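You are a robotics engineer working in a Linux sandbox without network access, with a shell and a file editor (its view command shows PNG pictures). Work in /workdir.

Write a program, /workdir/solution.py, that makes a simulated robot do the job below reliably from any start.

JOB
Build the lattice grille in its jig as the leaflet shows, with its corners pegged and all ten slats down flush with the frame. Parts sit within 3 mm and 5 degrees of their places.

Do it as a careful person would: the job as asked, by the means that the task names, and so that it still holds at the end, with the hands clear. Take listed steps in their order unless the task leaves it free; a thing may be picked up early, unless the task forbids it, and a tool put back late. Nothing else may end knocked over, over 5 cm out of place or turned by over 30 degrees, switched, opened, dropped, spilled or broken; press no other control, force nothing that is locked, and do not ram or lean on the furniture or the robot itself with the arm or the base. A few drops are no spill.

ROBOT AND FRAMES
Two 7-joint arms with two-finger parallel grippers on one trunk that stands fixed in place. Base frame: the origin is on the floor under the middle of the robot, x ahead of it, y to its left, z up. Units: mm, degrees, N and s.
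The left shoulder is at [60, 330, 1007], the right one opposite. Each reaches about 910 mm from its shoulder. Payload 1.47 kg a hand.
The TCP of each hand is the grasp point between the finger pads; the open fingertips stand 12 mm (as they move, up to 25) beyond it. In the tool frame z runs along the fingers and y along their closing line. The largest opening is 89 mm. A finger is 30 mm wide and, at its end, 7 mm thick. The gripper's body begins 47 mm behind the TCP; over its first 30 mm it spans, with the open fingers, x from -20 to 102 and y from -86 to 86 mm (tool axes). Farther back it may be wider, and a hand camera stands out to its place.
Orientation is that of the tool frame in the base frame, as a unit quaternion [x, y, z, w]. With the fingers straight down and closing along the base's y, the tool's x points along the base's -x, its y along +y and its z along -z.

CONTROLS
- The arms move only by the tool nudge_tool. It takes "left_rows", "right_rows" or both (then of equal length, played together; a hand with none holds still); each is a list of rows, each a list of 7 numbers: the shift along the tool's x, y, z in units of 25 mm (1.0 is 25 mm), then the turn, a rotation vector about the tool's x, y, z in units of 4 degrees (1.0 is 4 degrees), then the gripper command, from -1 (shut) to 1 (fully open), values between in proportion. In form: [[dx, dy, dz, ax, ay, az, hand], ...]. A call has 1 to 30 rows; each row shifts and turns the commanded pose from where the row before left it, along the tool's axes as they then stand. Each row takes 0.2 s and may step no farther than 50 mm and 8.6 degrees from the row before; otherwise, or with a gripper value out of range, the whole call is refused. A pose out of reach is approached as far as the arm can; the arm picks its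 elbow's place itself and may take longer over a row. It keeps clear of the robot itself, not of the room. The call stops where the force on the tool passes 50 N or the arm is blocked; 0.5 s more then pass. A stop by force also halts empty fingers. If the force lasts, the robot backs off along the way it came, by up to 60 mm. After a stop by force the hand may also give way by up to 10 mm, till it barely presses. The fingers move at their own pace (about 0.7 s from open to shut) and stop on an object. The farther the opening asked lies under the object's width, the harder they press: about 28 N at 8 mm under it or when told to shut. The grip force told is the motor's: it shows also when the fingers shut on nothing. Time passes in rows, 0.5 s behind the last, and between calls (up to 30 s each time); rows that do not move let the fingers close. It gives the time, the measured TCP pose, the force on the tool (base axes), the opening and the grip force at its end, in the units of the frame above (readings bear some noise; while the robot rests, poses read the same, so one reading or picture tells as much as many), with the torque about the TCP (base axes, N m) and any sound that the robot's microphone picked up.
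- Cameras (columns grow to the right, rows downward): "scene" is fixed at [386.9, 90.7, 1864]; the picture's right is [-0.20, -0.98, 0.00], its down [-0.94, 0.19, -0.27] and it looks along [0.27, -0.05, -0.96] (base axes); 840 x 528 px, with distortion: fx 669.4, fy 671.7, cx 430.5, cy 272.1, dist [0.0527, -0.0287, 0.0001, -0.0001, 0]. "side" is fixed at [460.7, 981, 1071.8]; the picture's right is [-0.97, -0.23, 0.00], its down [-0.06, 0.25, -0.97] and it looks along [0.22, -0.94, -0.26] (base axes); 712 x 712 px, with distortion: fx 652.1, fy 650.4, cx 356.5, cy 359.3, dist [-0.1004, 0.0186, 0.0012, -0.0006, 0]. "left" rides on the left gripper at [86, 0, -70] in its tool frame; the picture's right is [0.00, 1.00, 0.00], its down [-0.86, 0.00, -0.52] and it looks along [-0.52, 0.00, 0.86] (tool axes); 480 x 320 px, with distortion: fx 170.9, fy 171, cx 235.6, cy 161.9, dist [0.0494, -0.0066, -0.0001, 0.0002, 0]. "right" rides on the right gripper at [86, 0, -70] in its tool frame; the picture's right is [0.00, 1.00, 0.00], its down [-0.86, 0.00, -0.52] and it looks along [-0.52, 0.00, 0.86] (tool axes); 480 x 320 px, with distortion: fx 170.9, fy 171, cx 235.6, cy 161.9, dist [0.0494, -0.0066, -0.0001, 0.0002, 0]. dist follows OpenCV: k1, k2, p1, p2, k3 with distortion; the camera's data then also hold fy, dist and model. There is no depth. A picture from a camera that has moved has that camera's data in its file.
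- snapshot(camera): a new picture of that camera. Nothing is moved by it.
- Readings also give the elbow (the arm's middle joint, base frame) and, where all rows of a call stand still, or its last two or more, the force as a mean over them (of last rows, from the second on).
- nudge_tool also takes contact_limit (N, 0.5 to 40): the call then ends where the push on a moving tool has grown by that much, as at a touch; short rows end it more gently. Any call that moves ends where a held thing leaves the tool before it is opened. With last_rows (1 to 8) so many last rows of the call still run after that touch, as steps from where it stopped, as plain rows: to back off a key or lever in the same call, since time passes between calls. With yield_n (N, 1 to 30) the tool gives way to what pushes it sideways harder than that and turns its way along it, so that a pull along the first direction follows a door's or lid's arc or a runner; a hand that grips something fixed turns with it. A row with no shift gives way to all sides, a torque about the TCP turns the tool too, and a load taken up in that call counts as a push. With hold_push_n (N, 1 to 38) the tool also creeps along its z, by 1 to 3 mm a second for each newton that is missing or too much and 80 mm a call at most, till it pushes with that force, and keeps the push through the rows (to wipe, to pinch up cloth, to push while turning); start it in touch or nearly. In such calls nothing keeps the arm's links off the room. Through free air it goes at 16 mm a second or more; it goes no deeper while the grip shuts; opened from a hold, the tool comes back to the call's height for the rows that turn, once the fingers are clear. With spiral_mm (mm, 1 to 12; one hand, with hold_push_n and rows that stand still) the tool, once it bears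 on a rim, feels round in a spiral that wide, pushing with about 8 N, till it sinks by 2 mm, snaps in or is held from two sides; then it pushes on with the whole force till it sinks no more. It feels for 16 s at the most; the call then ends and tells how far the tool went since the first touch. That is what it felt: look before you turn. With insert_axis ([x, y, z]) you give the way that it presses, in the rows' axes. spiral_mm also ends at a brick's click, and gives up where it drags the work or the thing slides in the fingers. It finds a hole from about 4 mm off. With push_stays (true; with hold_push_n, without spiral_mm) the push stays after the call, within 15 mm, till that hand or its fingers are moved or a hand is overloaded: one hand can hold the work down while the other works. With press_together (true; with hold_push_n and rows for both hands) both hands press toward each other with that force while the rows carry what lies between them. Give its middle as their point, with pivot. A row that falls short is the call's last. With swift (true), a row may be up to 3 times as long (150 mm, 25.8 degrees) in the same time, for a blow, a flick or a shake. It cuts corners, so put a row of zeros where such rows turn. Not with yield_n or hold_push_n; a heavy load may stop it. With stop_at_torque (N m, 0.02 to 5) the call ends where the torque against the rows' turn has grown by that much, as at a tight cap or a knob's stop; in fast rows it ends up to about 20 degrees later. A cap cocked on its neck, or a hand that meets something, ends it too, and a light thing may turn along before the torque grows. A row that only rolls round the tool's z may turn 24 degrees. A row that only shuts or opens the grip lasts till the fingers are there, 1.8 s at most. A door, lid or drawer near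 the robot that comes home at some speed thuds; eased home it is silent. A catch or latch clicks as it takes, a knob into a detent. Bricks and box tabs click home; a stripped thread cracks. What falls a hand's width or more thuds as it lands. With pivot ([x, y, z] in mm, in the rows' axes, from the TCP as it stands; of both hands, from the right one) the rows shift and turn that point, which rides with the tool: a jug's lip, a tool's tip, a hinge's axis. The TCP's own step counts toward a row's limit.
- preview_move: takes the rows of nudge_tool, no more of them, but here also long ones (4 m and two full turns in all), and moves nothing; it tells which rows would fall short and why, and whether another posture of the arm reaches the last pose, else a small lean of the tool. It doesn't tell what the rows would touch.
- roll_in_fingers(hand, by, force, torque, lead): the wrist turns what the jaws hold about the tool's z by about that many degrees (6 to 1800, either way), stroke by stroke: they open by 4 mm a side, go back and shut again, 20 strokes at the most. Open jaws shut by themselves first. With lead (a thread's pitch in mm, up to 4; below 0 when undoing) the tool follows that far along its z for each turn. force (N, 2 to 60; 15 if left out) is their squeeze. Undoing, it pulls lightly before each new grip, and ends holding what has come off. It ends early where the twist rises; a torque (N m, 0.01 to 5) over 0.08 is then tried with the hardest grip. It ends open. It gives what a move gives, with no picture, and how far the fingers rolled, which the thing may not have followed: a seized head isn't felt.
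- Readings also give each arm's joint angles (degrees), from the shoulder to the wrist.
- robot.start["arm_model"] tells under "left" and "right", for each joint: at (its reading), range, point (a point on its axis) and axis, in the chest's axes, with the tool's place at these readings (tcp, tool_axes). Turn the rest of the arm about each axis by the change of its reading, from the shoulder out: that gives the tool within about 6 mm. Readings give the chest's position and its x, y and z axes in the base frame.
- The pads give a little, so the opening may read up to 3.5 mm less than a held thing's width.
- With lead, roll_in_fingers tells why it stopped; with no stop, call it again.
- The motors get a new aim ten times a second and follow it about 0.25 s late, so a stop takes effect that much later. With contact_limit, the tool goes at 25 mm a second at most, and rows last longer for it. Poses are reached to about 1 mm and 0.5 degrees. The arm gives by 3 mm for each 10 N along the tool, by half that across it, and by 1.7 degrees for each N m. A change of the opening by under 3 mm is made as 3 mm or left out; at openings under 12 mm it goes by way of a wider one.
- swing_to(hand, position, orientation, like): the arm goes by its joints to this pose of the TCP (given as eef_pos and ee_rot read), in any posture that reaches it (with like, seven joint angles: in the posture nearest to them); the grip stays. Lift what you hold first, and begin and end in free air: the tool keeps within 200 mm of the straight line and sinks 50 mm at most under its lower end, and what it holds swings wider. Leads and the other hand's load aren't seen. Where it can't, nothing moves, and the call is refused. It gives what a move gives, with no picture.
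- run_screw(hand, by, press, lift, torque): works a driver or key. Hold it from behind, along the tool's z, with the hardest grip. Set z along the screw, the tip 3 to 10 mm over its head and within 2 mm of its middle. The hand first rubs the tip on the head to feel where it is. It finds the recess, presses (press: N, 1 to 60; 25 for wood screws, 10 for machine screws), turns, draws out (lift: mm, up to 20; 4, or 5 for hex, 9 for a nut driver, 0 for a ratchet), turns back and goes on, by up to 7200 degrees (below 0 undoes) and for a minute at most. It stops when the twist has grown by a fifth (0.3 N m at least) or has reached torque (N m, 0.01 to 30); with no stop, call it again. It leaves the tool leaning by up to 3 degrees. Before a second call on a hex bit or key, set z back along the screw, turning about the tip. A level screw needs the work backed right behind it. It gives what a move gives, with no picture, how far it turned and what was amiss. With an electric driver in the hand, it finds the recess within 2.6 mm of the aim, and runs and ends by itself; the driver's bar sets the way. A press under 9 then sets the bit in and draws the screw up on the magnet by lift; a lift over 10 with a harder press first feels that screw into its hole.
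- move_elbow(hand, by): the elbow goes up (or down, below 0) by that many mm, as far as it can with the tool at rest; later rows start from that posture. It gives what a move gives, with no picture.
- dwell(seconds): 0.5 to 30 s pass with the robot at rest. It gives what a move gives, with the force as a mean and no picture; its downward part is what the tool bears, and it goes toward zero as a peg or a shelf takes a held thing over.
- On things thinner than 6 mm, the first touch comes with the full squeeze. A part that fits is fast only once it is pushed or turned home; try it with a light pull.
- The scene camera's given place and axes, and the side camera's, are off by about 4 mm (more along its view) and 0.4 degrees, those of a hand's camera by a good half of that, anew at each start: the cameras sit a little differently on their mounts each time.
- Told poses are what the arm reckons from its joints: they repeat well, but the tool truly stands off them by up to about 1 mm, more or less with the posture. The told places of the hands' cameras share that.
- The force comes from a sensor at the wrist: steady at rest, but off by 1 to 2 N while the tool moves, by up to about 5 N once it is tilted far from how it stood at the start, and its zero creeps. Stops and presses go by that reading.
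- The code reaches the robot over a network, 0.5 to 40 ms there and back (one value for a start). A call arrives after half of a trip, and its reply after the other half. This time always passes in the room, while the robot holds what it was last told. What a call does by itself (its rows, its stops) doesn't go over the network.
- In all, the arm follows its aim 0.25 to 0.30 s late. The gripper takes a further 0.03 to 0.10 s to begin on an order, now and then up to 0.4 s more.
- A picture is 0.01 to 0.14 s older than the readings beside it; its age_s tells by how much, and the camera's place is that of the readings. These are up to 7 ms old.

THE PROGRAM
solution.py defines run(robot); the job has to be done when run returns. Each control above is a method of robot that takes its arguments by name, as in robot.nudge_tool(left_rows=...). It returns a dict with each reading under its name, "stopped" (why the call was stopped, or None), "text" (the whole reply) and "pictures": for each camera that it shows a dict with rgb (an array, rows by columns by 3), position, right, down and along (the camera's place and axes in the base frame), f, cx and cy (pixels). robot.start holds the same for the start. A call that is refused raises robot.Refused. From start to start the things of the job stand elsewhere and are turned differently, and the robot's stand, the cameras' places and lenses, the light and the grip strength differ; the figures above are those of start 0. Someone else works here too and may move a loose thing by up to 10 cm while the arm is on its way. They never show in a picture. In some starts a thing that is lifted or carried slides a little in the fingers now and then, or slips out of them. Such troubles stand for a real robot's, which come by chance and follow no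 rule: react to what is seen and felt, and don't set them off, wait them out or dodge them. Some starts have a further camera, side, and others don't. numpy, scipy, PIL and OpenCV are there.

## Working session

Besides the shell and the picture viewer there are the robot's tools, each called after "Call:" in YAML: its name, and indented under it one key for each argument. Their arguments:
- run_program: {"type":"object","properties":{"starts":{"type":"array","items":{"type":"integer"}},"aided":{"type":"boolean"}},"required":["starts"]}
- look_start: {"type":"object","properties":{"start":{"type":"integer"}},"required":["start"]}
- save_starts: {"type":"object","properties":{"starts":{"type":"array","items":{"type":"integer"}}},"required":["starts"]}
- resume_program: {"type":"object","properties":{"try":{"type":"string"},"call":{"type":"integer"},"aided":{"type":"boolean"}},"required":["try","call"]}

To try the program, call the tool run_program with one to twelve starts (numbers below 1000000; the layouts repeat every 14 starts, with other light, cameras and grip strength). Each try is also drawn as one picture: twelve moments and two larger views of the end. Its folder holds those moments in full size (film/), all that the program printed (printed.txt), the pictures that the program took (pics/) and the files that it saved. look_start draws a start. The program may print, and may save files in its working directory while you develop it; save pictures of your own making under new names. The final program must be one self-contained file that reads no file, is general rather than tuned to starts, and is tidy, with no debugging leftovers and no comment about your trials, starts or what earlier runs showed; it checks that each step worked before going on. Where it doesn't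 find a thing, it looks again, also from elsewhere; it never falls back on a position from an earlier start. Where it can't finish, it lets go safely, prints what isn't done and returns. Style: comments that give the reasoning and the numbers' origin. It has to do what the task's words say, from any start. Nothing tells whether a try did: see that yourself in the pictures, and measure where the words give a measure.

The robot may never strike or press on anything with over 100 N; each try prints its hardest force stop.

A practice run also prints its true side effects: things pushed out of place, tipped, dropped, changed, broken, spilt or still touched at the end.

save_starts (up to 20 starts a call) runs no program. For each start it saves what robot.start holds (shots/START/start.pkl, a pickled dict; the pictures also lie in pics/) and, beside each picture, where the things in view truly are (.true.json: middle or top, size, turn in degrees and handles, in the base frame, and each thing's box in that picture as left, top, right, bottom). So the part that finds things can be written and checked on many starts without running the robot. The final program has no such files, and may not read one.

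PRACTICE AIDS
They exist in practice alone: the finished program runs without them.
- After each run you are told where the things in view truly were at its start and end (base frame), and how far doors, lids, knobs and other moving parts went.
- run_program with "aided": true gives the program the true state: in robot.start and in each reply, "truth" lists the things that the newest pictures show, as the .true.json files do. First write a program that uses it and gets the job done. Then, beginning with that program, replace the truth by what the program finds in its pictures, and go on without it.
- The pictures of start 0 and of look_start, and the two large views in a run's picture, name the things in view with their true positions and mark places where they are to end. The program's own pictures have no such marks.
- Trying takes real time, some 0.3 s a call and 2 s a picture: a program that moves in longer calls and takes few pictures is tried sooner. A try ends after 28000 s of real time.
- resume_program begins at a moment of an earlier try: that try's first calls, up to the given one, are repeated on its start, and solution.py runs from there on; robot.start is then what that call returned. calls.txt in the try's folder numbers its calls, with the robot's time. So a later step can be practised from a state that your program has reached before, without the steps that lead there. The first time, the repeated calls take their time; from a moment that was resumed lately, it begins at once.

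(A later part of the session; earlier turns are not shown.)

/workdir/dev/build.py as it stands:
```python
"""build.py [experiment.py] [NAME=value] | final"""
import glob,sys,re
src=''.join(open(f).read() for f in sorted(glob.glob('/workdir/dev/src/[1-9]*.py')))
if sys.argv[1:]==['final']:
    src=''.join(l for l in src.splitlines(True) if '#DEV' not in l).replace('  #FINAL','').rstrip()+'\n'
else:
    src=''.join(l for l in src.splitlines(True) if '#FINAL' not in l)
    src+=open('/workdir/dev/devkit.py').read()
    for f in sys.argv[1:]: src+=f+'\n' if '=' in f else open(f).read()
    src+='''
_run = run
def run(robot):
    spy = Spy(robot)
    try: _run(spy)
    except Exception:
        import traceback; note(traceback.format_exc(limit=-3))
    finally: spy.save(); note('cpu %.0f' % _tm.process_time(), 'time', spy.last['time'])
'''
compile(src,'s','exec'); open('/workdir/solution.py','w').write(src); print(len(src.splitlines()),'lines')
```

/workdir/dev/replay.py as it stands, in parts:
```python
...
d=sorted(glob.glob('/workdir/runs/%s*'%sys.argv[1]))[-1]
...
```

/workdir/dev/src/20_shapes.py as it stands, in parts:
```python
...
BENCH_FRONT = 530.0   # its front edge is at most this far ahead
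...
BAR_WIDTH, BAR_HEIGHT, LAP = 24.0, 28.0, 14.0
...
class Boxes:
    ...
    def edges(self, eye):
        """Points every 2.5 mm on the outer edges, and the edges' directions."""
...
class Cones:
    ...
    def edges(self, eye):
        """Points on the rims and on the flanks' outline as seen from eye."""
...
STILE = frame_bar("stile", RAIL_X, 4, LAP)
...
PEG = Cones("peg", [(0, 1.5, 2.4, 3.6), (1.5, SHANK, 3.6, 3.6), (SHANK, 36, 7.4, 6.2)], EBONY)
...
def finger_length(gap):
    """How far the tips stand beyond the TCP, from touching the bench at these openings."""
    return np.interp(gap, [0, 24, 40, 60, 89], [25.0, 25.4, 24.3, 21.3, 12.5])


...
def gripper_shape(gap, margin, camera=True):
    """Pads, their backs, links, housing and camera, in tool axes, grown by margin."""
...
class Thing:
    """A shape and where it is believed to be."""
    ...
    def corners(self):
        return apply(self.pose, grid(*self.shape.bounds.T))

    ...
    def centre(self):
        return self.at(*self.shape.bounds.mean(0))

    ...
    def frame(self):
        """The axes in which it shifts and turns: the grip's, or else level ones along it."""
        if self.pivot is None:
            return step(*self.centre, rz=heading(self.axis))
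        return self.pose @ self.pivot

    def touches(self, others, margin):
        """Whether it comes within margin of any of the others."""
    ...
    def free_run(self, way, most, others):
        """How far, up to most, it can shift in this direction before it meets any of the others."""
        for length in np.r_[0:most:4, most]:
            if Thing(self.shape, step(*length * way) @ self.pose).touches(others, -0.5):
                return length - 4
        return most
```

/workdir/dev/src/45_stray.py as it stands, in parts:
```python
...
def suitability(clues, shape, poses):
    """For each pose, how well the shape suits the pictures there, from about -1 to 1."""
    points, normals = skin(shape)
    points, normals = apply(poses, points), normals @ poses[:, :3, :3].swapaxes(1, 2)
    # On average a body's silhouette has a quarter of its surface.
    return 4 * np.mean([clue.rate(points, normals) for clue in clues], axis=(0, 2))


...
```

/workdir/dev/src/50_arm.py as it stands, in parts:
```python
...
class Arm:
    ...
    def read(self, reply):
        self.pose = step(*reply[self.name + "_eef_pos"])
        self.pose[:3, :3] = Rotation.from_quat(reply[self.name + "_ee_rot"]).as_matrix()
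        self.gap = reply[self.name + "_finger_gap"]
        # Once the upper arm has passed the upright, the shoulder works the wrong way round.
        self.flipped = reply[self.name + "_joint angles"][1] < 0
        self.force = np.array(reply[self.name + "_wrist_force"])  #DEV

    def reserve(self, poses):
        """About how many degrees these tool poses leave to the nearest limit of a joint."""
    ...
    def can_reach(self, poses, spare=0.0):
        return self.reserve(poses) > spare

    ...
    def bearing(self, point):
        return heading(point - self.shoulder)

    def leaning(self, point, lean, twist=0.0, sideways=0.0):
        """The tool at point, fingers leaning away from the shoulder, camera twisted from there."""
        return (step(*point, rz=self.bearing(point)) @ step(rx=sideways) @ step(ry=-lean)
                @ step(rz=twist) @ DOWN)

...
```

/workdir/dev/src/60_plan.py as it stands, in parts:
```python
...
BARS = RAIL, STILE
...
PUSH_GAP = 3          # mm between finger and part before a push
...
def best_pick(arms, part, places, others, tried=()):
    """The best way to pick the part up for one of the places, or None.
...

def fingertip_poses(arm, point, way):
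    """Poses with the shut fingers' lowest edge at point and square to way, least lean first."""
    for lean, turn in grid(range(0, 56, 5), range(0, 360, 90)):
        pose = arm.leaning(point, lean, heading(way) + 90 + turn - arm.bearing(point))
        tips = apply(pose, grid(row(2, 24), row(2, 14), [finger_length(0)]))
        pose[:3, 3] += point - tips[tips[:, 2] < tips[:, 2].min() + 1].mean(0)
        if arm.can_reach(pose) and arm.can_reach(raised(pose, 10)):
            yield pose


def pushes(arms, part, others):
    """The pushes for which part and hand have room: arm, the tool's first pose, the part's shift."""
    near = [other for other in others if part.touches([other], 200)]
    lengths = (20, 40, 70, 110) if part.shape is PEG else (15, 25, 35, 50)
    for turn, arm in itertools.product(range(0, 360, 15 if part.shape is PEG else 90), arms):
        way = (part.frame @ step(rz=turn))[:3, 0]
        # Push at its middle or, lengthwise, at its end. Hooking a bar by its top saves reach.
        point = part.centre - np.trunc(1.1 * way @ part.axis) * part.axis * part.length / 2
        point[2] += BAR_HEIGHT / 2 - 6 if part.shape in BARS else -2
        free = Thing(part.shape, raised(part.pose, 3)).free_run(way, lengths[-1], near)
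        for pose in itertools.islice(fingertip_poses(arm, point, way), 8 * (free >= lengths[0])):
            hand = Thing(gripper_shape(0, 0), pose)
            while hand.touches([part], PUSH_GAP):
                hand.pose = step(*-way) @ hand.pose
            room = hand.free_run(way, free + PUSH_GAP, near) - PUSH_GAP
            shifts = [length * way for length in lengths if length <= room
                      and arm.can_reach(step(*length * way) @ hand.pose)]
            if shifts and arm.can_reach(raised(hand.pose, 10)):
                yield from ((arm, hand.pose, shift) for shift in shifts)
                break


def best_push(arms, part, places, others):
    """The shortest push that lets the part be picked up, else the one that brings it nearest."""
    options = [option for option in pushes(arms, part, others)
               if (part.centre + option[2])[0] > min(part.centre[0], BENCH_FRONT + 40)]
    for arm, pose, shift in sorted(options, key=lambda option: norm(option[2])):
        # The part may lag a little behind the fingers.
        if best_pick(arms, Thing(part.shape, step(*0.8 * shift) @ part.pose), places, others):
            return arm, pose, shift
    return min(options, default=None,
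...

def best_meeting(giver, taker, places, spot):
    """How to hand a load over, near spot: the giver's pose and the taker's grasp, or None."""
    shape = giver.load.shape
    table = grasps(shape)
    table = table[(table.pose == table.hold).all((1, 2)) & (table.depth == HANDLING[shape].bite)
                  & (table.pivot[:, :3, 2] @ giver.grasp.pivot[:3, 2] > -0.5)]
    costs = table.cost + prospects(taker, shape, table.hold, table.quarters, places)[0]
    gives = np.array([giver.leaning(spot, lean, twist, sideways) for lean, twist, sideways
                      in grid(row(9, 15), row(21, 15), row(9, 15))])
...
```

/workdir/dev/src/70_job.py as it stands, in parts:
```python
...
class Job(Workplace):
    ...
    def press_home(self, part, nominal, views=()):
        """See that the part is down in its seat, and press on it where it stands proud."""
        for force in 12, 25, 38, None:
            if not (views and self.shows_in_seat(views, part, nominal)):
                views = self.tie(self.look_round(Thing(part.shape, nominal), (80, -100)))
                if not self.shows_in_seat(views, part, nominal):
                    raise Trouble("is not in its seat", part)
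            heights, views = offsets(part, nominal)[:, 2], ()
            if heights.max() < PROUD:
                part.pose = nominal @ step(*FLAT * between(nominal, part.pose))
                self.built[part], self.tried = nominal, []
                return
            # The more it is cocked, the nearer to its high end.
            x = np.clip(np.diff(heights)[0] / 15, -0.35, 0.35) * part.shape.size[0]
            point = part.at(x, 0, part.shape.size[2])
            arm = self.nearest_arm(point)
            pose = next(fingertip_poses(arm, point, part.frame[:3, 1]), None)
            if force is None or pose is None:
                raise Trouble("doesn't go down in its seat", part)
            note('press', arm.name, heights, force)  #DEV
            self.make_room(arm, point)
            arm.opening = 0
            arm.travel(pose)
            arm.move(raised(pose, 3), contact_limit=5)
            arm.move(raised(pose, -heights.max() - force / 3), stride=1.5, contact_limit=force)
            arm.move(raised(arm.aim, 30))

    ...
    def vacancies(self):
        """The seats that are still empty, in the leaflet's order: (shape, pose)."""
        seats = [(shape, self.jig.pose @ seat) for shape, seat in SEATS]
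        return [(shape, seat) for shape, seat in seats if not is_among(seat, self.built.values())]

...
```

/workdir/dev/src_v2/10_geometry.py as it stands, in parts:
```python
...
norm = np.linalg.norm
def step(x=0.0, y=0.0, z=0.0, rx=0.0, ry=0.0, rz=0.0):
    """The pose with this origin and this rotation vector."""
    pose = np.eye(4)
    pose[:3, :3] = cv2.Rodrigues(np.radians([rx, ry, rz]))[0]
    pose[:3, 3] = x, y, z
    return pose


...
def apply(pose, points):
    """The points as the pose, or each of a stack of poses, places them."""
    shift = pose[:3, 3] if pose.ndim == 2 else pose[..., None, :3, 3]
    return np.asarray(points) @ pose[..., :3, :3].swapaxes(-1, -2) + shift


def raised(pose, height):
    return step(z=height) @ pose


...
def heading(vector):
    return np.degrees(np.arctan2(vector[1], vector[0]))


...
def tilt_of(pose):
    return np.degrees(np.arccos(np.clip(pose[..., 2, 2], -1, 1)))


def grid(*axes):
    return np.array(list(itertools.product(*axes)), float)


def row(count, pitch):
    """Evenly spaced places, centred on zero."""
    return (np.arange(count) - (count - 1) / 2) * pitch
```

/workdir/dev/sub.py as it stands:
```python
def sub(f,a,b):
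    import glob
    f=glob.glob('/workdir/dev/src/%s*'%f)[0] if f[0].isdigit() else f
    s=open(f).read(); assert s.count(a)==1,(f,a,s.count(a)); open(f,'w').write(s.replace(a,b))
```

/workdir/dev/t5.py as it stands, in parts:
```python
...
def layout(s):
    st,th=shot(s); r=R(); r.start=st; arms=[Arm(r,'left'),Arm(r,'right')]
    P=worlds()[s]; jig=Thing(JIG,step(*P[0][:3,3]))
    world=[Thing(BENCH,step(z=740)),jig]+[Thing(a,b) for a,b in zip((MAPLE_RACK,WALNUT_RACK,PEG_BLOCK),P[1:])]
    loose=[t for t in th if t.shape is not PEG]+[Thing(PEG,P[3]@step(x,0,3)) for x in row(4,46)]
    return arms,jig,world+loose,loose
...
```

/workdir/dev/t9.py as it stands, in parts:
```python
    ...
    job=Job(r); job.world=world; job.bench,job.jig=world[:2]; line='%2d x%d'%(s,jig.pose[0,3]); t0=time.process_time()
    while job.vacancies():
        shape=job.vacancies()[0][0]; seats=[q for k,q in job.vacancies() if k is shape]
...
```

```bash
kill -- -$(cat /tmp/bash_jobs.1000/0c12c5774bfc/pid); cd /workdir/dev; cat > t10.py <<'EOF'
from t5 import *
for s in range(14):
    arms,jig,world,loose=layout(s); st=sorted([p for p in loose if p.shape is STILE],key=lambda p:p.centre[0]); p=st[1]; others=[w for w in world if w not in st]
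    arm=min(arms,key=lambda a:norm(a.shoulder-p.centre)); way=p.frame[:3,1]*-np.sign(p.frame[0,1])
    free=Thing(p.shape,raised(p.pose,3)).free_run(way,90,others)
    out=[]
    for pose in itertools.islice(fingertip_poses(arm,p.centre+[0,0,8],way),30):
        hand=Thing(gripper_shape(0,0),pose); n=0
        while hand.touches([p],3): hand.pose=step(*-way)@hand.pose; n+=1
        out.append('%d/%d/%.0f'%(round(180-tilt_of(pose)),n,arm.reserve(raised(hand.pose,10))))
    print(s,st[0].centre[:2],p.centre[:2],'free',free,*out)
EOF
timeout 200 python t10.py
```

```text
0 [ 800. -324.] [ 888. -194.] free 28 35/29/-7 35/25/-6 35/29/-7 40/29/-0 40/27/-0 40/29/-0
1 [ 807. -330.] [ 876. -303.] free 90 25/26/-10 25/24/-11 25/26/-10 30/28/-2 30/24/-2 30/28/-2 35/29/5 35/25/5 35/29/5
2 [ 819. -279.] [ 926. -300.] free 90
3 [ 825. -312.] [ 877. -274.] free 90 25/26/-11 25/26/-11 30/28/-4 30/24/-4 30/28/-4 35/29/4 35/25/4 35/29/4
4 [ 812. -329.] [ 911. -221.] free 52 40/30/-10 40/27/-10 40/30/-10
5 [ 802. -318.] [ 923. -288.] free 90 40/31/-14 40/31/-14
6 [ 823. -298.] [ 884. -247.] free 90 30/27/-8 30/24/-9 30/27/-8 35/29/-1 35/25/-1 35/29/-1
7 [ 795. -257.] [ 862. -299.] free 72 25/26/-4 25/23/-4 25/26/-4 30/27/4 30/24/4 30/27/4 35/29/8 35/25/8 35/29/8
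8 [ 798. -304.] [ 861. -291.] free 90 20/26/-13 20/26/-13 25/26/-3 25/23/-4 25/26/-3 30/27/5 30/24/5 30/27/5 35/29/8 35/25/8 35/29/8
9 [ 811. -299.] [ 900. -301.] free 90 35/29/-7 35/25/-7 35/29/-7 40/27/-1
10 [ 797. -272.] [ 855. -257.] free 86 20/26/-11 20/26/-11 25/26/-1 25/23/-2 25/26/-1 30/28/7 30/24/7 30/28/7 35/25/7
11 [ 806. -259.] [ 867. -298.] free 84 25/26/-6 25/23/-6 25/26/-6 30/27/2 30/24/2 30/27/2 35/29/9 35/25/9 35/29/9
12 [ 796. -278.] [ 899. -290.] free 90 35/29/-7 35/25/-7 35/29/-7 40/29/-1 40/27/-1 40/29/-1
13 [ 800. -310.] [ 894. -320.] free 90 30/27/-11 30/27/-11 35/29/-4 35/24/-3 35/29/-4
```

```bash
cd /workdir/dev; python - <<'EOF'
from sub import sub
s=open('src/60_plan.py').read()
a=s.index('def fingertip_poses'); b=s.index('def best_meeting')
s=s[:a]+'''def fingertip_poses(arm, point, way):
    """Poses with the shut fingers' lowest edge at point and square to way, least lean first."""
    poses = np.array([arm.leaning(point, lean, heading(way) + turn - arm.bearing(point))
                      for lean, turn in grid(range(0, 50, 2), (90, -90, 0, 180))])
    for pose, tips in zip(poses, apply(poses, grid(row(2, 24), row(2, 14), [finger_length(0)]))):
        pose[:3, 3] += point - tips[tips[:, 2] < tips[:, 2].min() + 2].mean(0)
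    return poses


def pushes(arm, part, way, others):
    """The pushes this way for which part and hand have room: the tool's first pose, the length."""
    lengths = (20, 40, 70, 110) if part.shape is PEG else (15, 25, 35, 50)
    free = Thing(part.shape, raised(part.pose, 3)).free_run(way, lengths[-1], others)
    if free < lengths[0]:
        return []
    # Push at its middle or, lengthwise, at its end. Hooking a bar by its top saves reach.
    point = part.centre - np.trunc(1.1 * way @ part.axis) * part.axis * part.length / 2
    point += way * ((part.corners() - point) @ way).min()
    point[2] += BAR_HEIGHT / 2 - 5 if part.shape in BARS else -2
    poses, hand = fingertip_poses(arm, point, way), gripper_shape(0, 0)
    outline = apply(poses, hand.edges(None)[0])
    front = np.where(outline[..., 2] < part.corners()[:, 2].max(), (outline - point) @ way, 0).max(1)
    # Fingers that don't quite get behind the part land on its edge and draw it along from there.
    for gap in PUSH_GAP, -2, -6:
        starts = np.array([step(*-(ahead + gap) * way) for ahead in front]) @ poses
        for start in starts[arm.can_reach(raised(starts, 10))][:8]:
            room = Thing(hand, start).free_run(way, free + PUSH_GAP, others) - PUSH_GAP
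            if room >= lengths[0]:
                return [(start, length) for length in lengths
                        if length <= room and arm.can_reach(step(*length * way) @ start)]
    return []


def best_push(arms, part, places, others):
    """The shortest push that lets the part be picked up, else the one that brings it nearest.

    It is given as arm, the tool's first pose and the part's shift; None if there is none.
    """
    def distance(point):
        return min(norm(point - arm.shoulder) for arm in arms)

    near = [other for other in others if part.touches([other], 200)]
    ways = [(part.frame @ step(rz=turn))[:3, 0]
            for turn in range(0, 360, 15 if part.shape is PEG else 90)]
    options = [(arm, start, length * way) for way in ways
               for arm in sorted(arms, key=lambda arm: norm(part.centre - arm.shoulder))
               for start, length in pushes(arm, part, way, near)
               if way[0] > 0 or (part.centre + length * way)[0] > BENCH_FRONT + 30]
    for arm, start, shift in sorted(options, key=lambda option: norm(option[2]).round()):
        # The part may lag behind the fingers.
        if all(best_pick(arms, Thing(part.shape, step(*share * shift) @ part.pose), places, others)
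               for share in (1, 0.7)):
            return arm, start, shift
    return min(options, key=lambda option: distance(part.centre + option[2]), default=None)


'''+s[b:]
open('src/60_plan.py','w').write(s)
sub('70','''            pose = next(fingertip_poses(arm, point, part.frame[:3, 1]), None)
''','''            pose = next(filter(arm.can_work, fingertip_poses(arm, point, part.frame[:3, 1])), None)
''')
s=open('t9.py').read()
s=s.replace("    while job.vacancies():","    while job.vacancies() and line.count('PUSH')<5:")
open('t9.py','w').write(s)
EOF
OMP_NUM_THREADS=1 timeout 300 python t9.py | sed 's/\[r l[^]]*\]>\? //g'
```

```text
 0 x734 [s r s0 t-1 p35 r-6 d18 6] PUSH[-15.   3.] l39(0s) [s r s1 t-1 p20 r-18 d18 20]> [s l s0 t1 p30 r0 d18 2] [w l s-1 t1 p20 r0 d12 17] 5s
 1 x735 [s r s1 t-1 p30 r-9 d18 9] PUSH[-35.  -1.] l32(0s) [s r s0 t1 p10 r15 d18 8] [w l s-1 t1 p20 r0 d12 19] 3s
 2 x734 [s r s1 t-1 p25 r-12 d18 10] [s r s-2 t1 p40 r18 d18 26]> [s r s0 t1 p10 r0 d18 0] [w l s-1 t1 p15 r-0 d12 20] 2s
 3 x734 [s r s0 t-1 p35 r-18 d18 12] PUSH[-35.  -1.] l32(0s) [s r s0 t1 p5 r15 d18 8] [w l s-2 t1 p15 r-0 d12 19] 3s
 4 x735 [s r s0 t-1 p40 r-12 d18 9] NOPUSH 2s
 5 x734 [s r s0 t1 p20 r3 d18 8]> [s l s0 t-1 p10 r0 d18 0] NOPUSH 2s
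 6 x734 [s r s0 t-1 p35 r-15 d18 10] PUSH[-35.   2.] l35(0s) [s r s0 t1 p5 r18 d18 10] [w l s-1 t1 p20 r0 d12 17] 3s
 7 x733 [s r s0 t-1 p35 r-6 d18 6] [s r s0 t1 p10 r18 d18 9] [w l s-1 t1 p20 r0 d12 17] 2s
 8 x732 [s r s0 t-1 p35 r-12 d18 8] PUSH[-15.   1.] l28(0s) [s r s0 t1 p10 r18 d18 9] [w l s-1 t1 p20 r0 d12 17] 3s
 9 x735 [s r s0 t1 p10 r9 d18 10]> [s l s0 t-1 p10 r0 d18 0] PUSH[-25.  -0.] l39(0s) PUSH[-25.  -0.] l32(0s) [s r s0 t1 p10 r18 d18 9] [w l s-1 t1 p15 r-0 d12 20] 3s
10 x734 [s r s0 t-1 p35 r-6 d18 6] [s r s0 t1 p10 r18 d18 9] [w l s-1 t1 p15 r-0 d12 18] 2s
11 x736 [s r s0 t-1 p40 r-9 d18 8] PUSH[-15.   2.] l28(0s) [s r s0 t1 p5 r18 d18 10] [w l s-1 t1 p20 r0 d12 19] 3s
12 x734 [s r s0 t-1 p35 r-6 d18 6] PUSH[-23.  -9.] l39(0s) [s r s-1 t1 p15 r18 d18 12] [w l s-1 t1 p20 r0 d12 17] 3s
13 x734 [s r s0 t1 p10 r6 d18 9]> [s l s0 t-1 p10 r0 d18 0] [s r s-2 t1 p15 r18 d18 18] [w l s-1 t1 p20 r0 d12 17] 3s
```

```bash
cd /workdir/dev; python - <<'EOF'
from sub import sub
sub('60','''    # Fingers that don't quite get behind the part land on its edge and draw it along from there.
    for gap in PUSH_GAP, -2, -6:''','''    # Fingers that don't quite get behind the part land on its top and draw it along from there.
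    for gap in range(PUSH_GAP, -15, -3):''')
EOF
OMP_NUM_THREADS=1 timeout 300 python t9.py | sed 's/\[r l[^]]*\]>\? //g' | sed -n '5,6p'; python build.py
```

```text
 4 x735 [s r s0 t-1 p40 r-12 d18 9] NOPUSH 2s
 5 x734 [s r s0 t1 p20 r3 d18 8]> [s l s0 t-1 p10 r0 d18 0] NOPUSH 2s
1904 lines
```

Call:
run_program:
  starts: [2,3,4,5]
  aided: true

```text
start 2: the program ran to its end; ended at 1158 s after 704 calls; force stops 0; side effects: none; picture: runs/020_start2/film.png
truly, at the start (base frame, mm): long frame rail middle [693.0, 226.0, 754.0], turned 1.0 degrees; short frame stile middle [819.0, -279.0, 754.0], turned -89.0 degrees; long frame rail middle [762.0, 274.0, 754.0], turned 2.0 degrees; short frame stile middle [926.0, -300.0, 754.0], turned -56.0 degrees; maple slat middle [560.0, -236.0, 758.0], turned -107.0 degrees; maple slat middle [596.0, -247.0, 758.0], turned -107.0 degrees; maple slat middle [632.0, -258.0, 758.0], turned -107.0 degrees; maple slat middle [669.0, -269.0, 758.0], turned -107.0 degrees; maple slat middle [705.0, -280.0, 758.0], turned -107.0 degrees; maple slat middle [741.0, -291.0, 758.0], turned -107.0 degrees; walnut slat middle [693.0, 462.0, 758.0], turned 1.0 degrees; walnut slat middle [694.0, 424.0, 758.0], turned 1.0 degrees; walnut slat middle [695.0, 386.0, 758.0], turned 1.0 degrees; walnut slat middle [696.0, 348.0, 758.0], turned 1.0 degrees; corner peg middle [552.0, 26.0, 761.0], turned -90.0 degrees; corner peg middle [552.0, -20.0, 761.0], turned -90.0 degrees
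truly, at the end (base frame, mm): long frame rail middle [826.0, 20.0, 763.0], turned 90.0 degrees; short frame stile middle [735.0, 145.0, 763.0], turned -180.0 degrees; long frame rail middle [643.0, 20.0, 763.0], turned -90.0 degrees; short frame stile middle [734.0, -105.0, 763.0], turned 0.0 degrees; maple slat middle [734.0, -63.0, 765.0], turned -180.0 degrees; maple slat middle [734.0, -30.0, 765.0], turned 0.0 degrees; maple slat middle [735.0, 4.0, 765.0], turned -180.0 degrees; maple slat middle [735.0, 37.0, 765.0], turned 180.0 degrees; maple slat middle [734.0, 70.0, 765.0], turned 0.0 degrees; maple slat middle [735.0, 104.0, 765.0], turned 180.0 degrees; walnut slat middle [693.0, 462.0, 758.0], turned 1.0 degrees; walnut slat middle [694.0, 424.0, 758.0], turned 1.0 degrees; walnut slat middle [695.0, 386.0, 758.0], turned 1.0 degrees; walnut slat middle [684.0, 20.0, 765.0], turned 90.0 degrees; corner peg middle [643.0, 145.0, 771.0], turned -170.0 degrees; corner peg middle [643.0, -105.0, 771.0], turned 180.0 degrees
Setback: the stile has slipped out of the fingers.
Setback: the walnut slat is not where it was.
Setback: the walnut slat is not where it was.
Not finished: a walnut slat is lost and nowhere in sight.
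Not built in: 3 x walnut slat.

start 3: the program ran to its end; ended at 755 s after 432 calls; force stops 0; side effects: none; picture: runs/020_start3/film.png
truly, at the start (base frame, mm): long frame rail middle [714.0, 220.0, 754.0], turned 5.0 degrees; short frame stile middle [825.0, -312.0, 754.0], turned -89.0 degrees; long frame rail middle [716.0, 297.0, 754.0], turned 1.0 degrees; short frame stile middle [877.0, -274.0, 754.0], turned -89.0 degrees; maple slat middle [567.0, -238.0, 758.0], turned -92.0 degrees; maple slat middle [605.0, -240.0, 758.0], turned -92.0 degrees; maple slat middle [643.0, -241.0, 758.0], turned -92.0 degrees; maple slat middle [681.0, -243.0, 758.0], turned -92.0 degrees; maple slat middle [719.0, -244.0, 758.0], turned -92.0 degrees; maple slat middle [757.0, -246.0, 758.0], turned -92.0 degrees; walnut slat middle [693.0, 484.0, 758.0], turned -19.0 degrees; walnut slat middle [681.0, 448.0, 758.0], turned -19.0 degrees; walnut slat middle [669.0, 412.0, 758.0], turned -19.0 degrees; walnut slat middle [656.0, 376.0, 758.0], turned -19.0 degrees; corner peg middle [570.0, 111.0, 761.0], turned -101.0 degrees; corner peg middle [561.0, 66.0, 761.0], turned -101.0 degrees
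truly, at the end (base frame, mm): long frame rail middle [826.0, 19.0, 763.0], turned 90.0 degrees; short frame stile middle [735.0, 145.0, 763.0], turned 180.0 degrees; long frame rail middle [643.0, 20.0, 763.0], turned -90.0 degrees; short frame stile middle [734.0, -105.0, 763.0], turned 0.0 degrees; maple slat middle [567.0, -238.0, 758.0], turned -92.0 degrees; maple slat middle [605.0, -240.0, 758.0], turned -92.0 degrees; maple slat middle [643.0, -241.0, 758.0], turned -92.0 degrees; maple slat middle [681.0, -243.0, 758.0], turned -92.0 degrees; maple slat middle [720.0, -244.0, 758.0], turned -92.0 degrees; maple slat middle [734.0, 103.0, 765.0], turned 180.0 degrees; walnut slat middle [693.0, 484.0, 758.0], turned -19.0 degrees; walnut slat middle [681.0, 448.0, 758.0], turned -19.0 degrees; walnut slat middle [669.0, 412.0, 758.0], turned -19.0 degrees; walnut slat middle [656.0, 376.0, 758.0], turned -19.0 degrees; corner peg middle [643.0, 145.0, 771.0], turned -179.0 degrees; corner peg middle [643.0, -105.0, 771.0], turned -180.0 degrees
Setback: the maple slat has slipped out of the fingers.
Not finished: a maple slat is lost and nowhere in sight.
Not built in: 5 x maple slat.
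Not built in: 4 x walnut slat.

start 4: the program ran to its end; ended at 284 s after 164 calls; force stops 0; side effects: none; picture: runs/020_start4/film.png
truly, at the start (base frame, mm): long frame rail middle [736.0, 212.0, 754.0], turned -1.0 degrees; short frame stile middle [812.0, -329.0, 754.0], turned -93.0 degrees; long frame rail middle [780.0, 288.0, 754.0], turned 12.0 degrees; short frame stile middle [911.0, -221.0, 754.0], turned -95.0 degrees; maple slat middle [556.0, -291.0, 758.0], turned -79.0 degrees; maple slat middle [594.0, -284.0, 758.0], turned -79.0 degrees; maple slat middle [631.0, -277.0, 758.0], turned -79.0 degrees; maple slat middle [668.0, -270.0, 758.0], turned -79.0 degrees; maple slat middle [706.0, -262.0, 758.0], turned -79.0 degrees; maple slat middle [743.0, -255.0, 758.0], turned -79.0 degrees; walnut slat middle [736.0, 479.0, 758.0], turned 8.0 degrees; walnut slat middle [741.0, 441.0, 758.0], turned 8.0 degrees; walnut slat middle [746.0, 404.0, 758.0], turned 8.0 degrees; walnut slat middle [751.0, 366.0, 758.0], turned 8.0 degrees; corner peg middle [562.0, 81.0, 761.0], turned -88.0 degrees; corner peg middle [563.0, 35.0, 761.0], turned -88.0 degrees
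truly, at the end (base frame, mm): long frame rail middle [827.0, 20.0, 763.0], turned 90.0 degrees; short frame stile middle [735.0, 145.0, 763.0], turned -180.0 degrees; long frame rail middle [643.0, 20.0, 763.0], turned -90.0 degrees; short frame stile middle [911.0, -221.0, 754.0], turned -95.0 degrees; maple slat middle [556.0, -291.0, 758.0], turned -79.0 degrees; maple slat middle [594.0, -284.0, 758.0], turned -79.0 degrees; maple slat middle [631.0, -277.0, 758.0], turned -79.0 degrees; maple slat middle [668.0, -270.0, 758.0], turned -79.0 degrees; maple slat middle [706.0, -262.0, 758.0], turned -79.0 degrees; maple slat middle [743.0, -255.0, 758.0], turned -79.0 degrees; walnut slat middle [736.0, 479.0, 758.0], turned 8.0 degrees; walnut slat middle [741.0, 441.0, 758.0], turned 8.0 degrees; walnut slat middle [746.0, 404.0, 758.0], turned 8.0 degrees; walnut slat middle [751.0, 366.0, 758.0], turned 8.0 degrees; corner peg middle [562.0, 81.0, 761.0], turned -88.0 degrees; corner peg middle [563.0, 35.0, 761.0], turned -88.0 degrees
Not finished: a stile lies where no hand can get at it.
Not built in: 1 x stile.
Not built in: 4 x peg.
Not built in: 6 x maple slat.
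Not built in: 4 x walnut slat.

start 5: the program ran to its end; ended at 360 s after 190 calls; force stops 0; side effects: none; picture: runs/020_start5/film.png
truly, at the start (base frame, mm): long frame rail middle [673.0, 220.0, 754.0], turned -6.0 degrees; short frame stile middle [802.0, -318.0, 754.0], turned -79.0 degrees; long frame rail middle [695.0, 284.0, 754.0], turned -2.0 degrees; short frame stile middle [923.0, -288.0, 754.0], turned -78.0 degrees; maple slat middle [538.0, -257.0, 758.0], turned -88.0 degrees; maple slat middle [576.0, -256.0, 758.0], turned -88.0 degrees; maple slat middle [614.0, -255.0, 758.0], turned -88.0 degrees; maple slat middle [652.0, -254.0, 758.0], turned -88.0 degrees; maple slat middle [690.0, -253.0, 758.0], turned -88.0 degrees; maple slat middle [728.0, -252.0, 758.0], turned -88.0 degrees; walnut slat middle [644.0, 460.0, 758.0], turned 5.0 degrees; walnut slat middle [648.0, 422.0, 758.0], turned 5.0 degrees; walnut slat middle [651.0, 385.0, 758.0], turned 5.0 degrees; walnut slat middle [655.0, 347.0, 758.0], turned 5.0 degrees; corner peg middle [564.0, 28.0, 761.0], turned -99.0 degrees; corner peg middle [557.0, -17.0, 761.0], turned -99.0 degrees
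truly, at the end (base frame, mm): long frame rail middle [827.0, 19.0, 763.0], turned 90.0 degrees; short frame stile middle [735.0, 144.0, 763.0], turned 180.0 degrees; long frame rail middle [644.0, 19.0, 763.0], turned -90.0 degrees; short frame stile middle [923.0, -288.0, 754.0], turned -78.0 degrees; maple slat middle [538.0, -257.0, 758.0], turned -88.0 degrees; maple slat middle [576.0, -256.0, 758.0], turned -88.0 degrees; maple slat middle [614.0, -255.0, 758.0], turned -88.0 degrees; maple slat middle [652.0, -254.0, 758.0], turned -88.0 degrees; maple slat middle [690.0, -253.0, 758.0], turned -88.0 degrees; maple slat middle [728.0, -252.0, 758.0], turned -88.0 degrees; walnut slat middle [644.0, 460.0, 758.0], turned 5.0 degrees; walnut slat middle [648.0, 422.0, 758.0], turned 5.0 degrees; walnut slat middle [651.0, 385.0, 758.0], turned 5.0 degrees; walnut slat middle [655.0, 347.0, 758.0], turned 5.0 degrees; corner peg middle [564.0, 28.0, 761.0], turned -99.0 degrees; corner peg middle [557.0, -17.0, 761.0], turned -99.0 degrees
Not finished: a stile lies where no hand can get at it.
Not built in: 1 x stile.
Not built in: 4 x peg.
Not built in: 6 x maple slat.
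Not built in: 4 x walnut slat.
```

```bash
cd /workdir/runs; for r in 020_start2 020_start3; do echo == $r; grep -v "held\|above\|checkpoint\|gap\|STOP" $r/notes.txt | cut -c1-230 | awk '/TROUBLE|locate|push|hand over|taken|review|SHORT|jig|GAVE|cpu|walnut|Error|swung/'; done
```

```text
== 020_start2
[43] jig [735.35  19.95 740.27   0.    -0.    -0.15] [array([-0.89,  1.47, -2.78, -0.01, -0.18, -0.31]), array([ 1.  ,  0.97,  0.96,  0.01,  0.1 , -0.  ])] [749.47 748.67] [0.96 0.96]
[131] TROUBLE the stile has slipped out of the fingers
[144] locate stile True [ 818.72 -278.54  754.14] yaw -93 tilt 1 [[0.82, 0.95, 0.84], [0.82, 0.95, 0.84]] #26 263/0.92/0.54 #27 278/0.87/0.18 #28 246/1.00/0.20 #29 199/0.91/0.34 true[-0.72  0.54 -0.14] y-93 t0
[562] sight walnut slat [-0.37 -0.98  0.21  0.    0.   -0.07] #148 105/0.92/0.24 0.50 true[-0.98 -0.51 -0.47] y1 t0
[565] sight walnut slat [ 0.    0.24 -0.15  0.    0.   -0.12] #149 76/0.92/0.24 0.00 true[-0.98 -0.75 -0.32] y1 t0
[565] TROUBLE the walnut slat is not where it was
[578] locate walnut slat False [682.4   21.36 749.18] yaw -92 tilt 111 [[0.21, 0.09, 0.35], [0.21, 0.07, 0.29]] #150 74/0.01/0.37 #151 71/0.14/0.38 #152 73/0.16/0.82 #153 37/0.08/0.18 true[ 13.6  326.64   8.82] y1 t0
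[595] locate walnut slat True [696.45 350.32 757.9 ] yaw 1 tilt 2 [[0.23, 0.9, 0.87], [0.2, 0.84, 0.55]] #154 48/1.00/0.19 #155 102/0.93/0.22 #156 44/0.93/0.18 #157 48/0.96/0.18 true[-0.45 -2.32  0.1 ] y1 t0
[600] sight walnut slat [-0.36 -1.87 -0.21  0.    0.    0.33] #158 95/0.89/0.29 0.38 true[-0.12 -0.45  0.32] y1 t0
[603] sight walnut slat [ 0.14  0.33 -0.36  0.    0.   -0.26] #159 53/0.91/0.28 0.38 true[-0.25 -0.78  0.68] y1 t0
[606] seat walnut slat left tilt 0.0
[609]    SHORT right [ -95.28 -314.32   10.45   40.47   11.03   44.69] [-7.6, 25.7, 55.7, 113.0, -53.3, 68.4, -40.5]
[639] sight walnut slat [-0.25 -1.07  0.1   0.    0.    0.18] #170 105/0.95/0.32 0.58 true[-1.34 -0.41 -0.37] y1 t0
[642] sight walnut slat [ 0.    0.05 -0.29  0.    0.   -0.14] #171 74/0.95/0.22 0.00 true[-1.34 -0.47 -0.07] y1 t0
[642] TROUBLE the walnut slat is not where it was
[655] locate walnut slat False [715.63  17.93 755.44] yaw -95 tilt 126 [[0.33, 0.23, 0.36], [0.33, 0.19, 0.4]] #172 101/0.01/0.88 #173 88/0.17/0.52 #174 104/0.10/0.87 #175 113/0.11/0.33 true[-31.63   2.07   9.56] y90 t0
[672] locate walnut slat False [714.46  18.5  754.03] yaw -94 tilt 128 [[0.15, 0.08, 0.66], [0.15, 0.07, 0.55]] #176 78/0.01/0.84 #177 75/0.08/1.07 #178 80/0.28/0.34 #179 55/0.11/0.34 true[-30.46   1.5   10.97] y90 t0
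[683] locate walnut slat False [1058.06   10.46  773.13] yaw 76 tilt 51 [[0.46, 0.21, 0.22], [0.42, 0.17, 0.22]] #180 128/0.00/9.00 #181 - #182 106/0.20/0.51 #183 100/0.25/0.58 true[-374.06    9.54   -8.13] y90 t0
[691] locate walnut slat False [993.51 -30.13 768.71] yaw 106 tilt 82 [[0.69, 0.25, 0.17], [0.62, 0.17, 0.31]] #184 113/0.19/1.01 #185 244/0.26/0.26 #186 193/0.19/0.73 #187 193/0.18/0.71 true[-309.51   50.13   -3.71] y90 t0
[702] locate walnut slat False [986.86 -22.31 795.18] yaw 102 tilt 17 [[0.42, 0.14, 0.11], [0.41, 0.11, 0.1]] #188 259/0.14/0.79 #189 288/0.08/0.66 #190 308/0.08/0.83 #191 268/0.27/0.36 true[-302.86   42.31  -30.18] y90 t0
[702] TROUBLE a walnut slat is lost and nowhere in sight
[702] GAVE UP a walnut slat is lost and nowhere in sight
[704] cpu 126 time 1158.1
== 020_start3
[43] jig [735.17  19.27 740.42  -0.     0.    -0.05] [array([-2.12,  0.08, -2.44, -0.12,  0.11,  0.  ]), array([ 1.18, -0.79, -0.49, -0.05, -0.09,  0.06])] [748.97 749.47] [0.96 0.97]
[155] push right [-35.    -0.33   0.  ] lean 32
[176] locate stile True [ 841.75 -275.12  754.31] yaw -87 tilt 1 [[0.8, 0.97, 0.92], [0.81, 0.87, 0.64]] #35 261/0.94/0.23 #36 235/0.96/0.11 #37 250/0.98/0.16 #38 258/0.96/0.12 true[ 0.25  1.12 -0.31] y-87 t0
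[372] TROUBLE the maple slat has slipped out of the fingers
[385] locate maple slat False [744.65 116.56 751.79] yaw 179 tilt 110 [[0.21, 0.23, 0.2], [0.2, 0.14, 0.11]] #85 25/0.04/0.53 #86 37/0.11/0.59 #87 40/0.38/0.99 #88 122/0.23/0.17 true[-10.65 -13.56  13.21] y180 t0
[402] locate maple slat False [966.09 -57.01 751.05] yaw 72 tilt 171 [[0.89, 0.26, 0.0], [0.9, 0.22, 0.0]] #89 214/0.08/0.54 #90 - #91 53/0.43/0.14 #92 167/0.13/0.37 true[-232.09  160.01   13.95] y180 t0
[411] locate maple slat False [969.4  -24.91 752.5 ] yaw 80 tilt 145 [[1.12, 0.46, 0.08], [1.16, 0.06, 0.02]] #93 102/0.55/0.11 #94 177/0.34/0.09 #95 164/0.35/0.08 #96 189/0.35/0.08 true[-235.4   127.91   12.5 ] y180 t0
[419] locate maple slat False [972.51 -19.3  748.04] yaw 83 tilt 130 [[1.27, 0.75, 0.07], [1.26, 0.28, 0.05]] #97 77/0.51/0.29 #98 94/0.47/0.40 #99 81/0.48/0.09 #100 81/0.48/0.10 true[-238.51  122.3    16.96] y180 t0
[429] locate maple slat False [967.3  -23.23 756.89] yaw 82 tilt 150 [[1.12, 0.25, 0.04], [1.13, 0.18, 0.01]] #101 97/0.58/0.14 #102 220/0.27/0.23 #103 167/0.11/0.75 #104 234/0.24/0.42 true[-233.3   126.23    8.11] y180 t0
[429] TROUBLE a maple slat is lost and nowhere in sight
[429] GAVE UP a maple slat is lost and nowhere in sight
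[432] cpu 82 time 754.7
```

```bash
cd /workdir/dev; python - <<'EOF'
import pickle,numpy as np
L=pickle.load(open('/workdir/runs/020_start2/log.pkl','rb'))
for i in (130,131,607,608,609,610):
    n,k,r=L[i]; print(i,n,{a:(len(b) if isinstance(b,list) else b) for a,b in k.items()},r['left_eef_pos'],r['right_eef_pos'],r['time'],r['text'][:330].replace('\n',' | '))
L=pickle.load(open('/workdir/runs/020_start3/log.pkl','rb'))
for i in (370,371,372):
    n,k,r=L[i]; print(i,n,{a:(len(b) if isinstance(b,list) else b) for a,b in k.items()},r['left_eef_pos'],r['right_eef_pos'],r['time'],r['text'][:230].replace('\n',' | '))
EOF
sed -n '/^\[606\]/,/^\[635\]/p' ../runs/020_start2/notes.txt | cut -c1-200
cat > k2.py <<'EOF'
_guess=guess
def guess(clues,part):
    _guess(clues,part); print('guess',part.centre,suitability(clues,part.shape,part.pose[None]))
    if len(clues)==1:
        c=clues[0]; o=c.odds; im=np.zeros(o.shape+(3,),np.uint8); im[...,2]=np.clip(o,0,1)*255; im[...,1]=np.clip(o,0,1)*255; im[...,0]=np.clip(-o,0,1)*160
        guess.n=getattr(guess,'n',0)+1
        cv2.imwrite('/workdir/dev/out/g%s_%d.png'%(d[-1],guess.n),np.hstack([im,c.view.rgb[...,::-1].astype(np.uint8)]))
EOF
OMP_NUM_THREADS=1 python replay.py 020_start3 k2.py; ls out/g*
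```

```text
130 nudge_tool {'right_rows': 1} [559.6, 459.9, 880.2] [815.4, -285.2, 779.9] 230.2 time: 230.2 | left_eef_pos: [559.6, 459.9, 880.2] | left_ee_rot: [0.922, -0.387, 0.0, -0.001] | left_wrist_force: [-0.1, 0.0, 0.1] | left_mean force: [-0.21, -0.02, 0.05] | left_torque: [0.0, -0.02, 0.01] | left_finger_gap: 38.4 | left_finger_force: 0.0 | left_joint angles: [-55.9, 19.5, 44.7, 113.5, -17.2, 53.5, -48.0] | left_elbow: [165.0, 418.
131 nudge_tool {'right_rows': 4} [559.7, 459.9, 880.1] [814.3, -284.8, 809.4] 231.6 time: 231.6 | left_eef_pos: [559.7, 459.9, 880.1] | left_ee_rot: [0.922, -0.387, 0.0, -0.001] | left_wrist_force: [-0.3, 0.0, -0.1] | left_torque: [-0.01, -0.04, 0.01] | left_finger_gap: 38.4 | left_finger_force: 0.1 | left_joint angles: [-55.9, 19.5, 44.7, 113.5, -17.2, 53.5, -48.0] | left_elbow: [165.0, 418.9, 1270.9] | right_eef_pos: [814.3, -
607 nudge_tool {'left_rows': 13} [685.6, 56.1, 853.6] [560.1, -459.4, 880.9] 948.6 time: 948.6 | left_eef_pos: [685.6, 56.1, 853.6] | left_ee_rot: [0.704, 0.705, 0.063, -0.064] | left_wrist_force: [0.8, 0.6, -0.8] | left_torque: [-0.05, 0.1, 0.05] | left_finger_gap: 7.9 | left_finger_force: 28.3 | left_joint angles: [35.7, 59.1, -20.6, 47.6, 8.4, 79.6, 112.3] | left_elbow: [295.1, 183.0, 1114.9] | right_eef_pos: [560.1, -459.4,
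608 nudge_tool {'right_rows': 24} [685.5, 55.8, 854.0] [497.8, -64.3, 878.3] 952.1 time: 952.1 | left_eef_pos: [685.5, 55.8, 854.0] | left_ee_rot: [0.705, 0.704, 0.062, -0.063] | left_wrist_force: [0.6, 0.5, -0.4] | left_torque: [-0.04, 0.08, 0.05] | left_finger_gap: 7.9 | left_finger_force: 27.9 | left_joint angles: [35.7, 59.1, -20.5, 47.6, 8.4, 79.5, 112.2] | left_elbow: [295.1, 184.0, 1114.9] | right_eef_pos: [497.8, -64.3,
609 dwell {'seconds': 1.0} [685.5, 55.6, 854.0] [497.7, -64.3, 878.5] 953.6 time: 953.6 | left_eef_pos: [685.5, 55.6, 854.0] | left_ee_rot: [0.705, 0.704, 0.062, -0.063] | left_wrist_force: [0.5, 0.4, -0.4] | left_mean force: [0.56, 0.33, -0.36] | left_torque: [-0.04, 0.07, 0.04] | left_finger_gap: 7.9 | left_finger_force: 27.6 | left_joint angles: [35.7, 59.1, -20.5, 47.6, 8.4, 79.5, 112.2] | left_elbow: [295.1, 184.0, 
610 dwell {'seconds': 0.8} [685.5, 55.7, 854.0] [497.7, -64.3, 878.5] 954.9 time: 954.9 | left_eef_pos: [685.5, 55.7, 854.0] | left_ee_rot: [0.705, 0.704, 0.062, -0.063] | left_wrist_force: [0.6, 0.3, -0.3] | left_mean force: [0.55, 0.35, -0.38] | left_torque: [-0.03, 0.08, 0.04] | left_finger_gap: 7.9 | left_finger_force: 27.8 | left_joint angles: [35.7, 59.1, -20.5, 47.6, 8.4, 79.5, 112.2] | left_elbow: [295.1, 184.0, 
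370 nudge_tool {'contact_limit': 6, 'right_rows': 5} [560.5, 459.5, 882.1] [720.1, -244.4, 784.8] 585.9 time: 585.9 | left_eef_pos: [560.5, 459.5, 882.1] | left_ee_rot: [0.922, -0.387, 0.0, -0.001] | left_wrist_force: [0.0, -1.1, 0.7] | left_torque: [0.17, 0.02, -0.01] | left_finger_gap: 27.5 | left_finger_force: 0.0 | left_joint angles: [-30.8, 
371 nudge_tool {'right_rows': 1} [560.5, 459.5, 882.1] [720.0, -244.3, 784.6] 586.9 time: 586.9 | left_eef_pos: [560.5, 459.5, 882.1] | left_ee_rot: [0.922, -0.387, 0.0, -0.001] | left_wrist_force: [0.0, -1.0, 1.1] | left_mean force: [0.15, -1.14, 0.85] | left_torque: [0.16, 0.01, -0.01] | left_finger_gap: 27.5 | left_finger_f
372 nudge_tool {'right_rows': 5} [560.5, 459.4, 882.1] [719.9, -244.8, 817.6] 588.4 time: 588.4 | left_eef_pos: [560.5, 459.4, 882.1] | left_ee_rot: [0.922, -0.387, 0.0, -0.001] | left_wrist_force: [0.0, -1.3, 0.9] | left_torque: [0.2, 0.03, -0.01] | left_finger_gap: 27.5 | left_finger_force: 0.0 | left_joint angles: [-30.8, 1
[606] seat walnut slat left tilt 0.0
[609]    SHORT right [ -95.28 -314.32   10.45   40.47   11.03   44.69] [-7.6, 25.7, 55.7, 113.0, -53.3, 68.4, -40.5]
[612]   held [ 0.78 -1.01  0.04 -0.05  1.14  0.1 ] #160 51/0.90/0.23 #161 115/0.60/0.28 [0.62 0.79]
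[617]   held [ 0.05 -0.12  0.15 -0.1  -0.34  0.15] #162 51/0.65/0.22 #163 154/0.65/0.34 [0.6 0.7]
[617]   above [ 0.11 -1.08 27.54  0.07 -0.38  0.5 ]
[622]   held [-0.4  -0.1   0.61 -0.07 -0.54  0.1 ] #164 51/0.55/0.21 #165 143/0.64/0.30 [0.57 0.71]
[622]   dipped [-0.11 -0.29 19.09 -0.48 -0.59  0.14] [ 0.6  0.6 -0.7]
[623]    STOP row 6 ( touch
[628]   placed [ 0.82  1.02  0.21 -0.01  0.06 -0.45] #166 105/0.45/0.14 #167 78/0.86/0.27 [0.43 0.  ] [0.82 0.12] true[-0.23 -0.92 -0.28] y90 t0
[636]   placed [ 0.48  0.85  0.2  -0.03 -0.   -0.28] #168 142/0.94/0.13 #169 187/0.63/0.14 [0.9  0.71] [0.61 0.27] true[-0.39 -0.57 -0.27] y90 t0
[636] == checkpoint 636 built 15
[636] pick left q0 s0 t1 p10 r0 d12 0.0
[639] sight walnut slat [-0.25 -1.07  0.1   0.    0.    0.18] #170 105/0.95/0.32 0.58 true[-1.34 -0.41 -0.37] y1 t0
[642] sight walnut slat [ 0.    0.05 -0.29  0.    0.   -0.14] #171 74/0.95/0.22 0.00 true[-1.34 -0.47 -0.07] y1 t0
[642] TROUBLE the walnut slat is not where it was
[642] == checkpoint 642 built 15
[655] locate walnut slat False [715.63  17.93 755.44] yaw -95 tilt 126 [[0.33, 0.23, 0.36], [0.33, 0.19, 0.4]] #172 101/0.01/0.88 #173 88/0.17/0.52 #174 104/0.10/0.87 #175 113/0.11/0.33 true[-31.63   
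[672] locate walnut slat False [714.46  18.5  754.03] yaw -94 tilt 128 [[0.15, 0.08, 0.66], [0.15, 0.07, 0.55]] #176 78/0.01/0.84 #177 75/0.08/1.07 #178 80/0.28/0.34 #179 55/0.11/0.34 true[-30.46   1.
[683] locate walnut slat False [1058.06   10.46  773.13] yaw 76 tilt 51 [[0.46, 0.21, 0.22], [0.42, 0.17, 0.22]] #180 128/0.00/9.00 #181 - #182 106/0.20/0.51 #183 100/0.25/0.58 true[-374.06    9.54   
[691] locate walnut slat False [993.51 -30.13 768.71] yaw 106 tilt 82 [[0.69, 0.25, 0.17], [0.62, 0.17, 0.31]] #184 113/0.19/1.01 #185 244/0.26/0.26 #186 193/0.19/0.73 #187 193/0.18/0.71 true[-309.51 
[702] locate walnut slat False [986.86 -22.31 795.18] yaw 102 tilt 17 [[0.42, 0.14, 0.11], [0.41, 0.11, 0.1]] #188 259/0.14/0.79 #189 288/0.08/0.66 #190 308/0.08/0.83 #191 268/0.27/0.36 true[-302.86  
[702] TROUBLE a walnut slat is lost and nowhere in sight
[702] GAVE UP a walnut slat is lost and nowhere in sight
[704] cpu 126 time 1158.1
guess [ 843.31 -281.76  755.55] [1.06]
guess [ 843.99 -283.04  749.86] [0.91]
Setback: the maple slat has slipped out of the fingers.
guess [735.8  118.72 757.59] [1.03]
guess [747.34 117.48 757.2 ] [0.38]
guess [969.66 -46.97 757.33] [0.45]
guess [973.5  -47.13 759.27] [0.59]
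guess [972.5  -45.15 759.6 ] [0.71]
guess [974.51 -27.34 755.25] [0.77]
Not finished: a maple slat is lost and nowhere in sight.
Not built in: 5 x maple slat.
Not built in: 4 x walnut slat.
out/g3_1.png
out/g3_2.png
```

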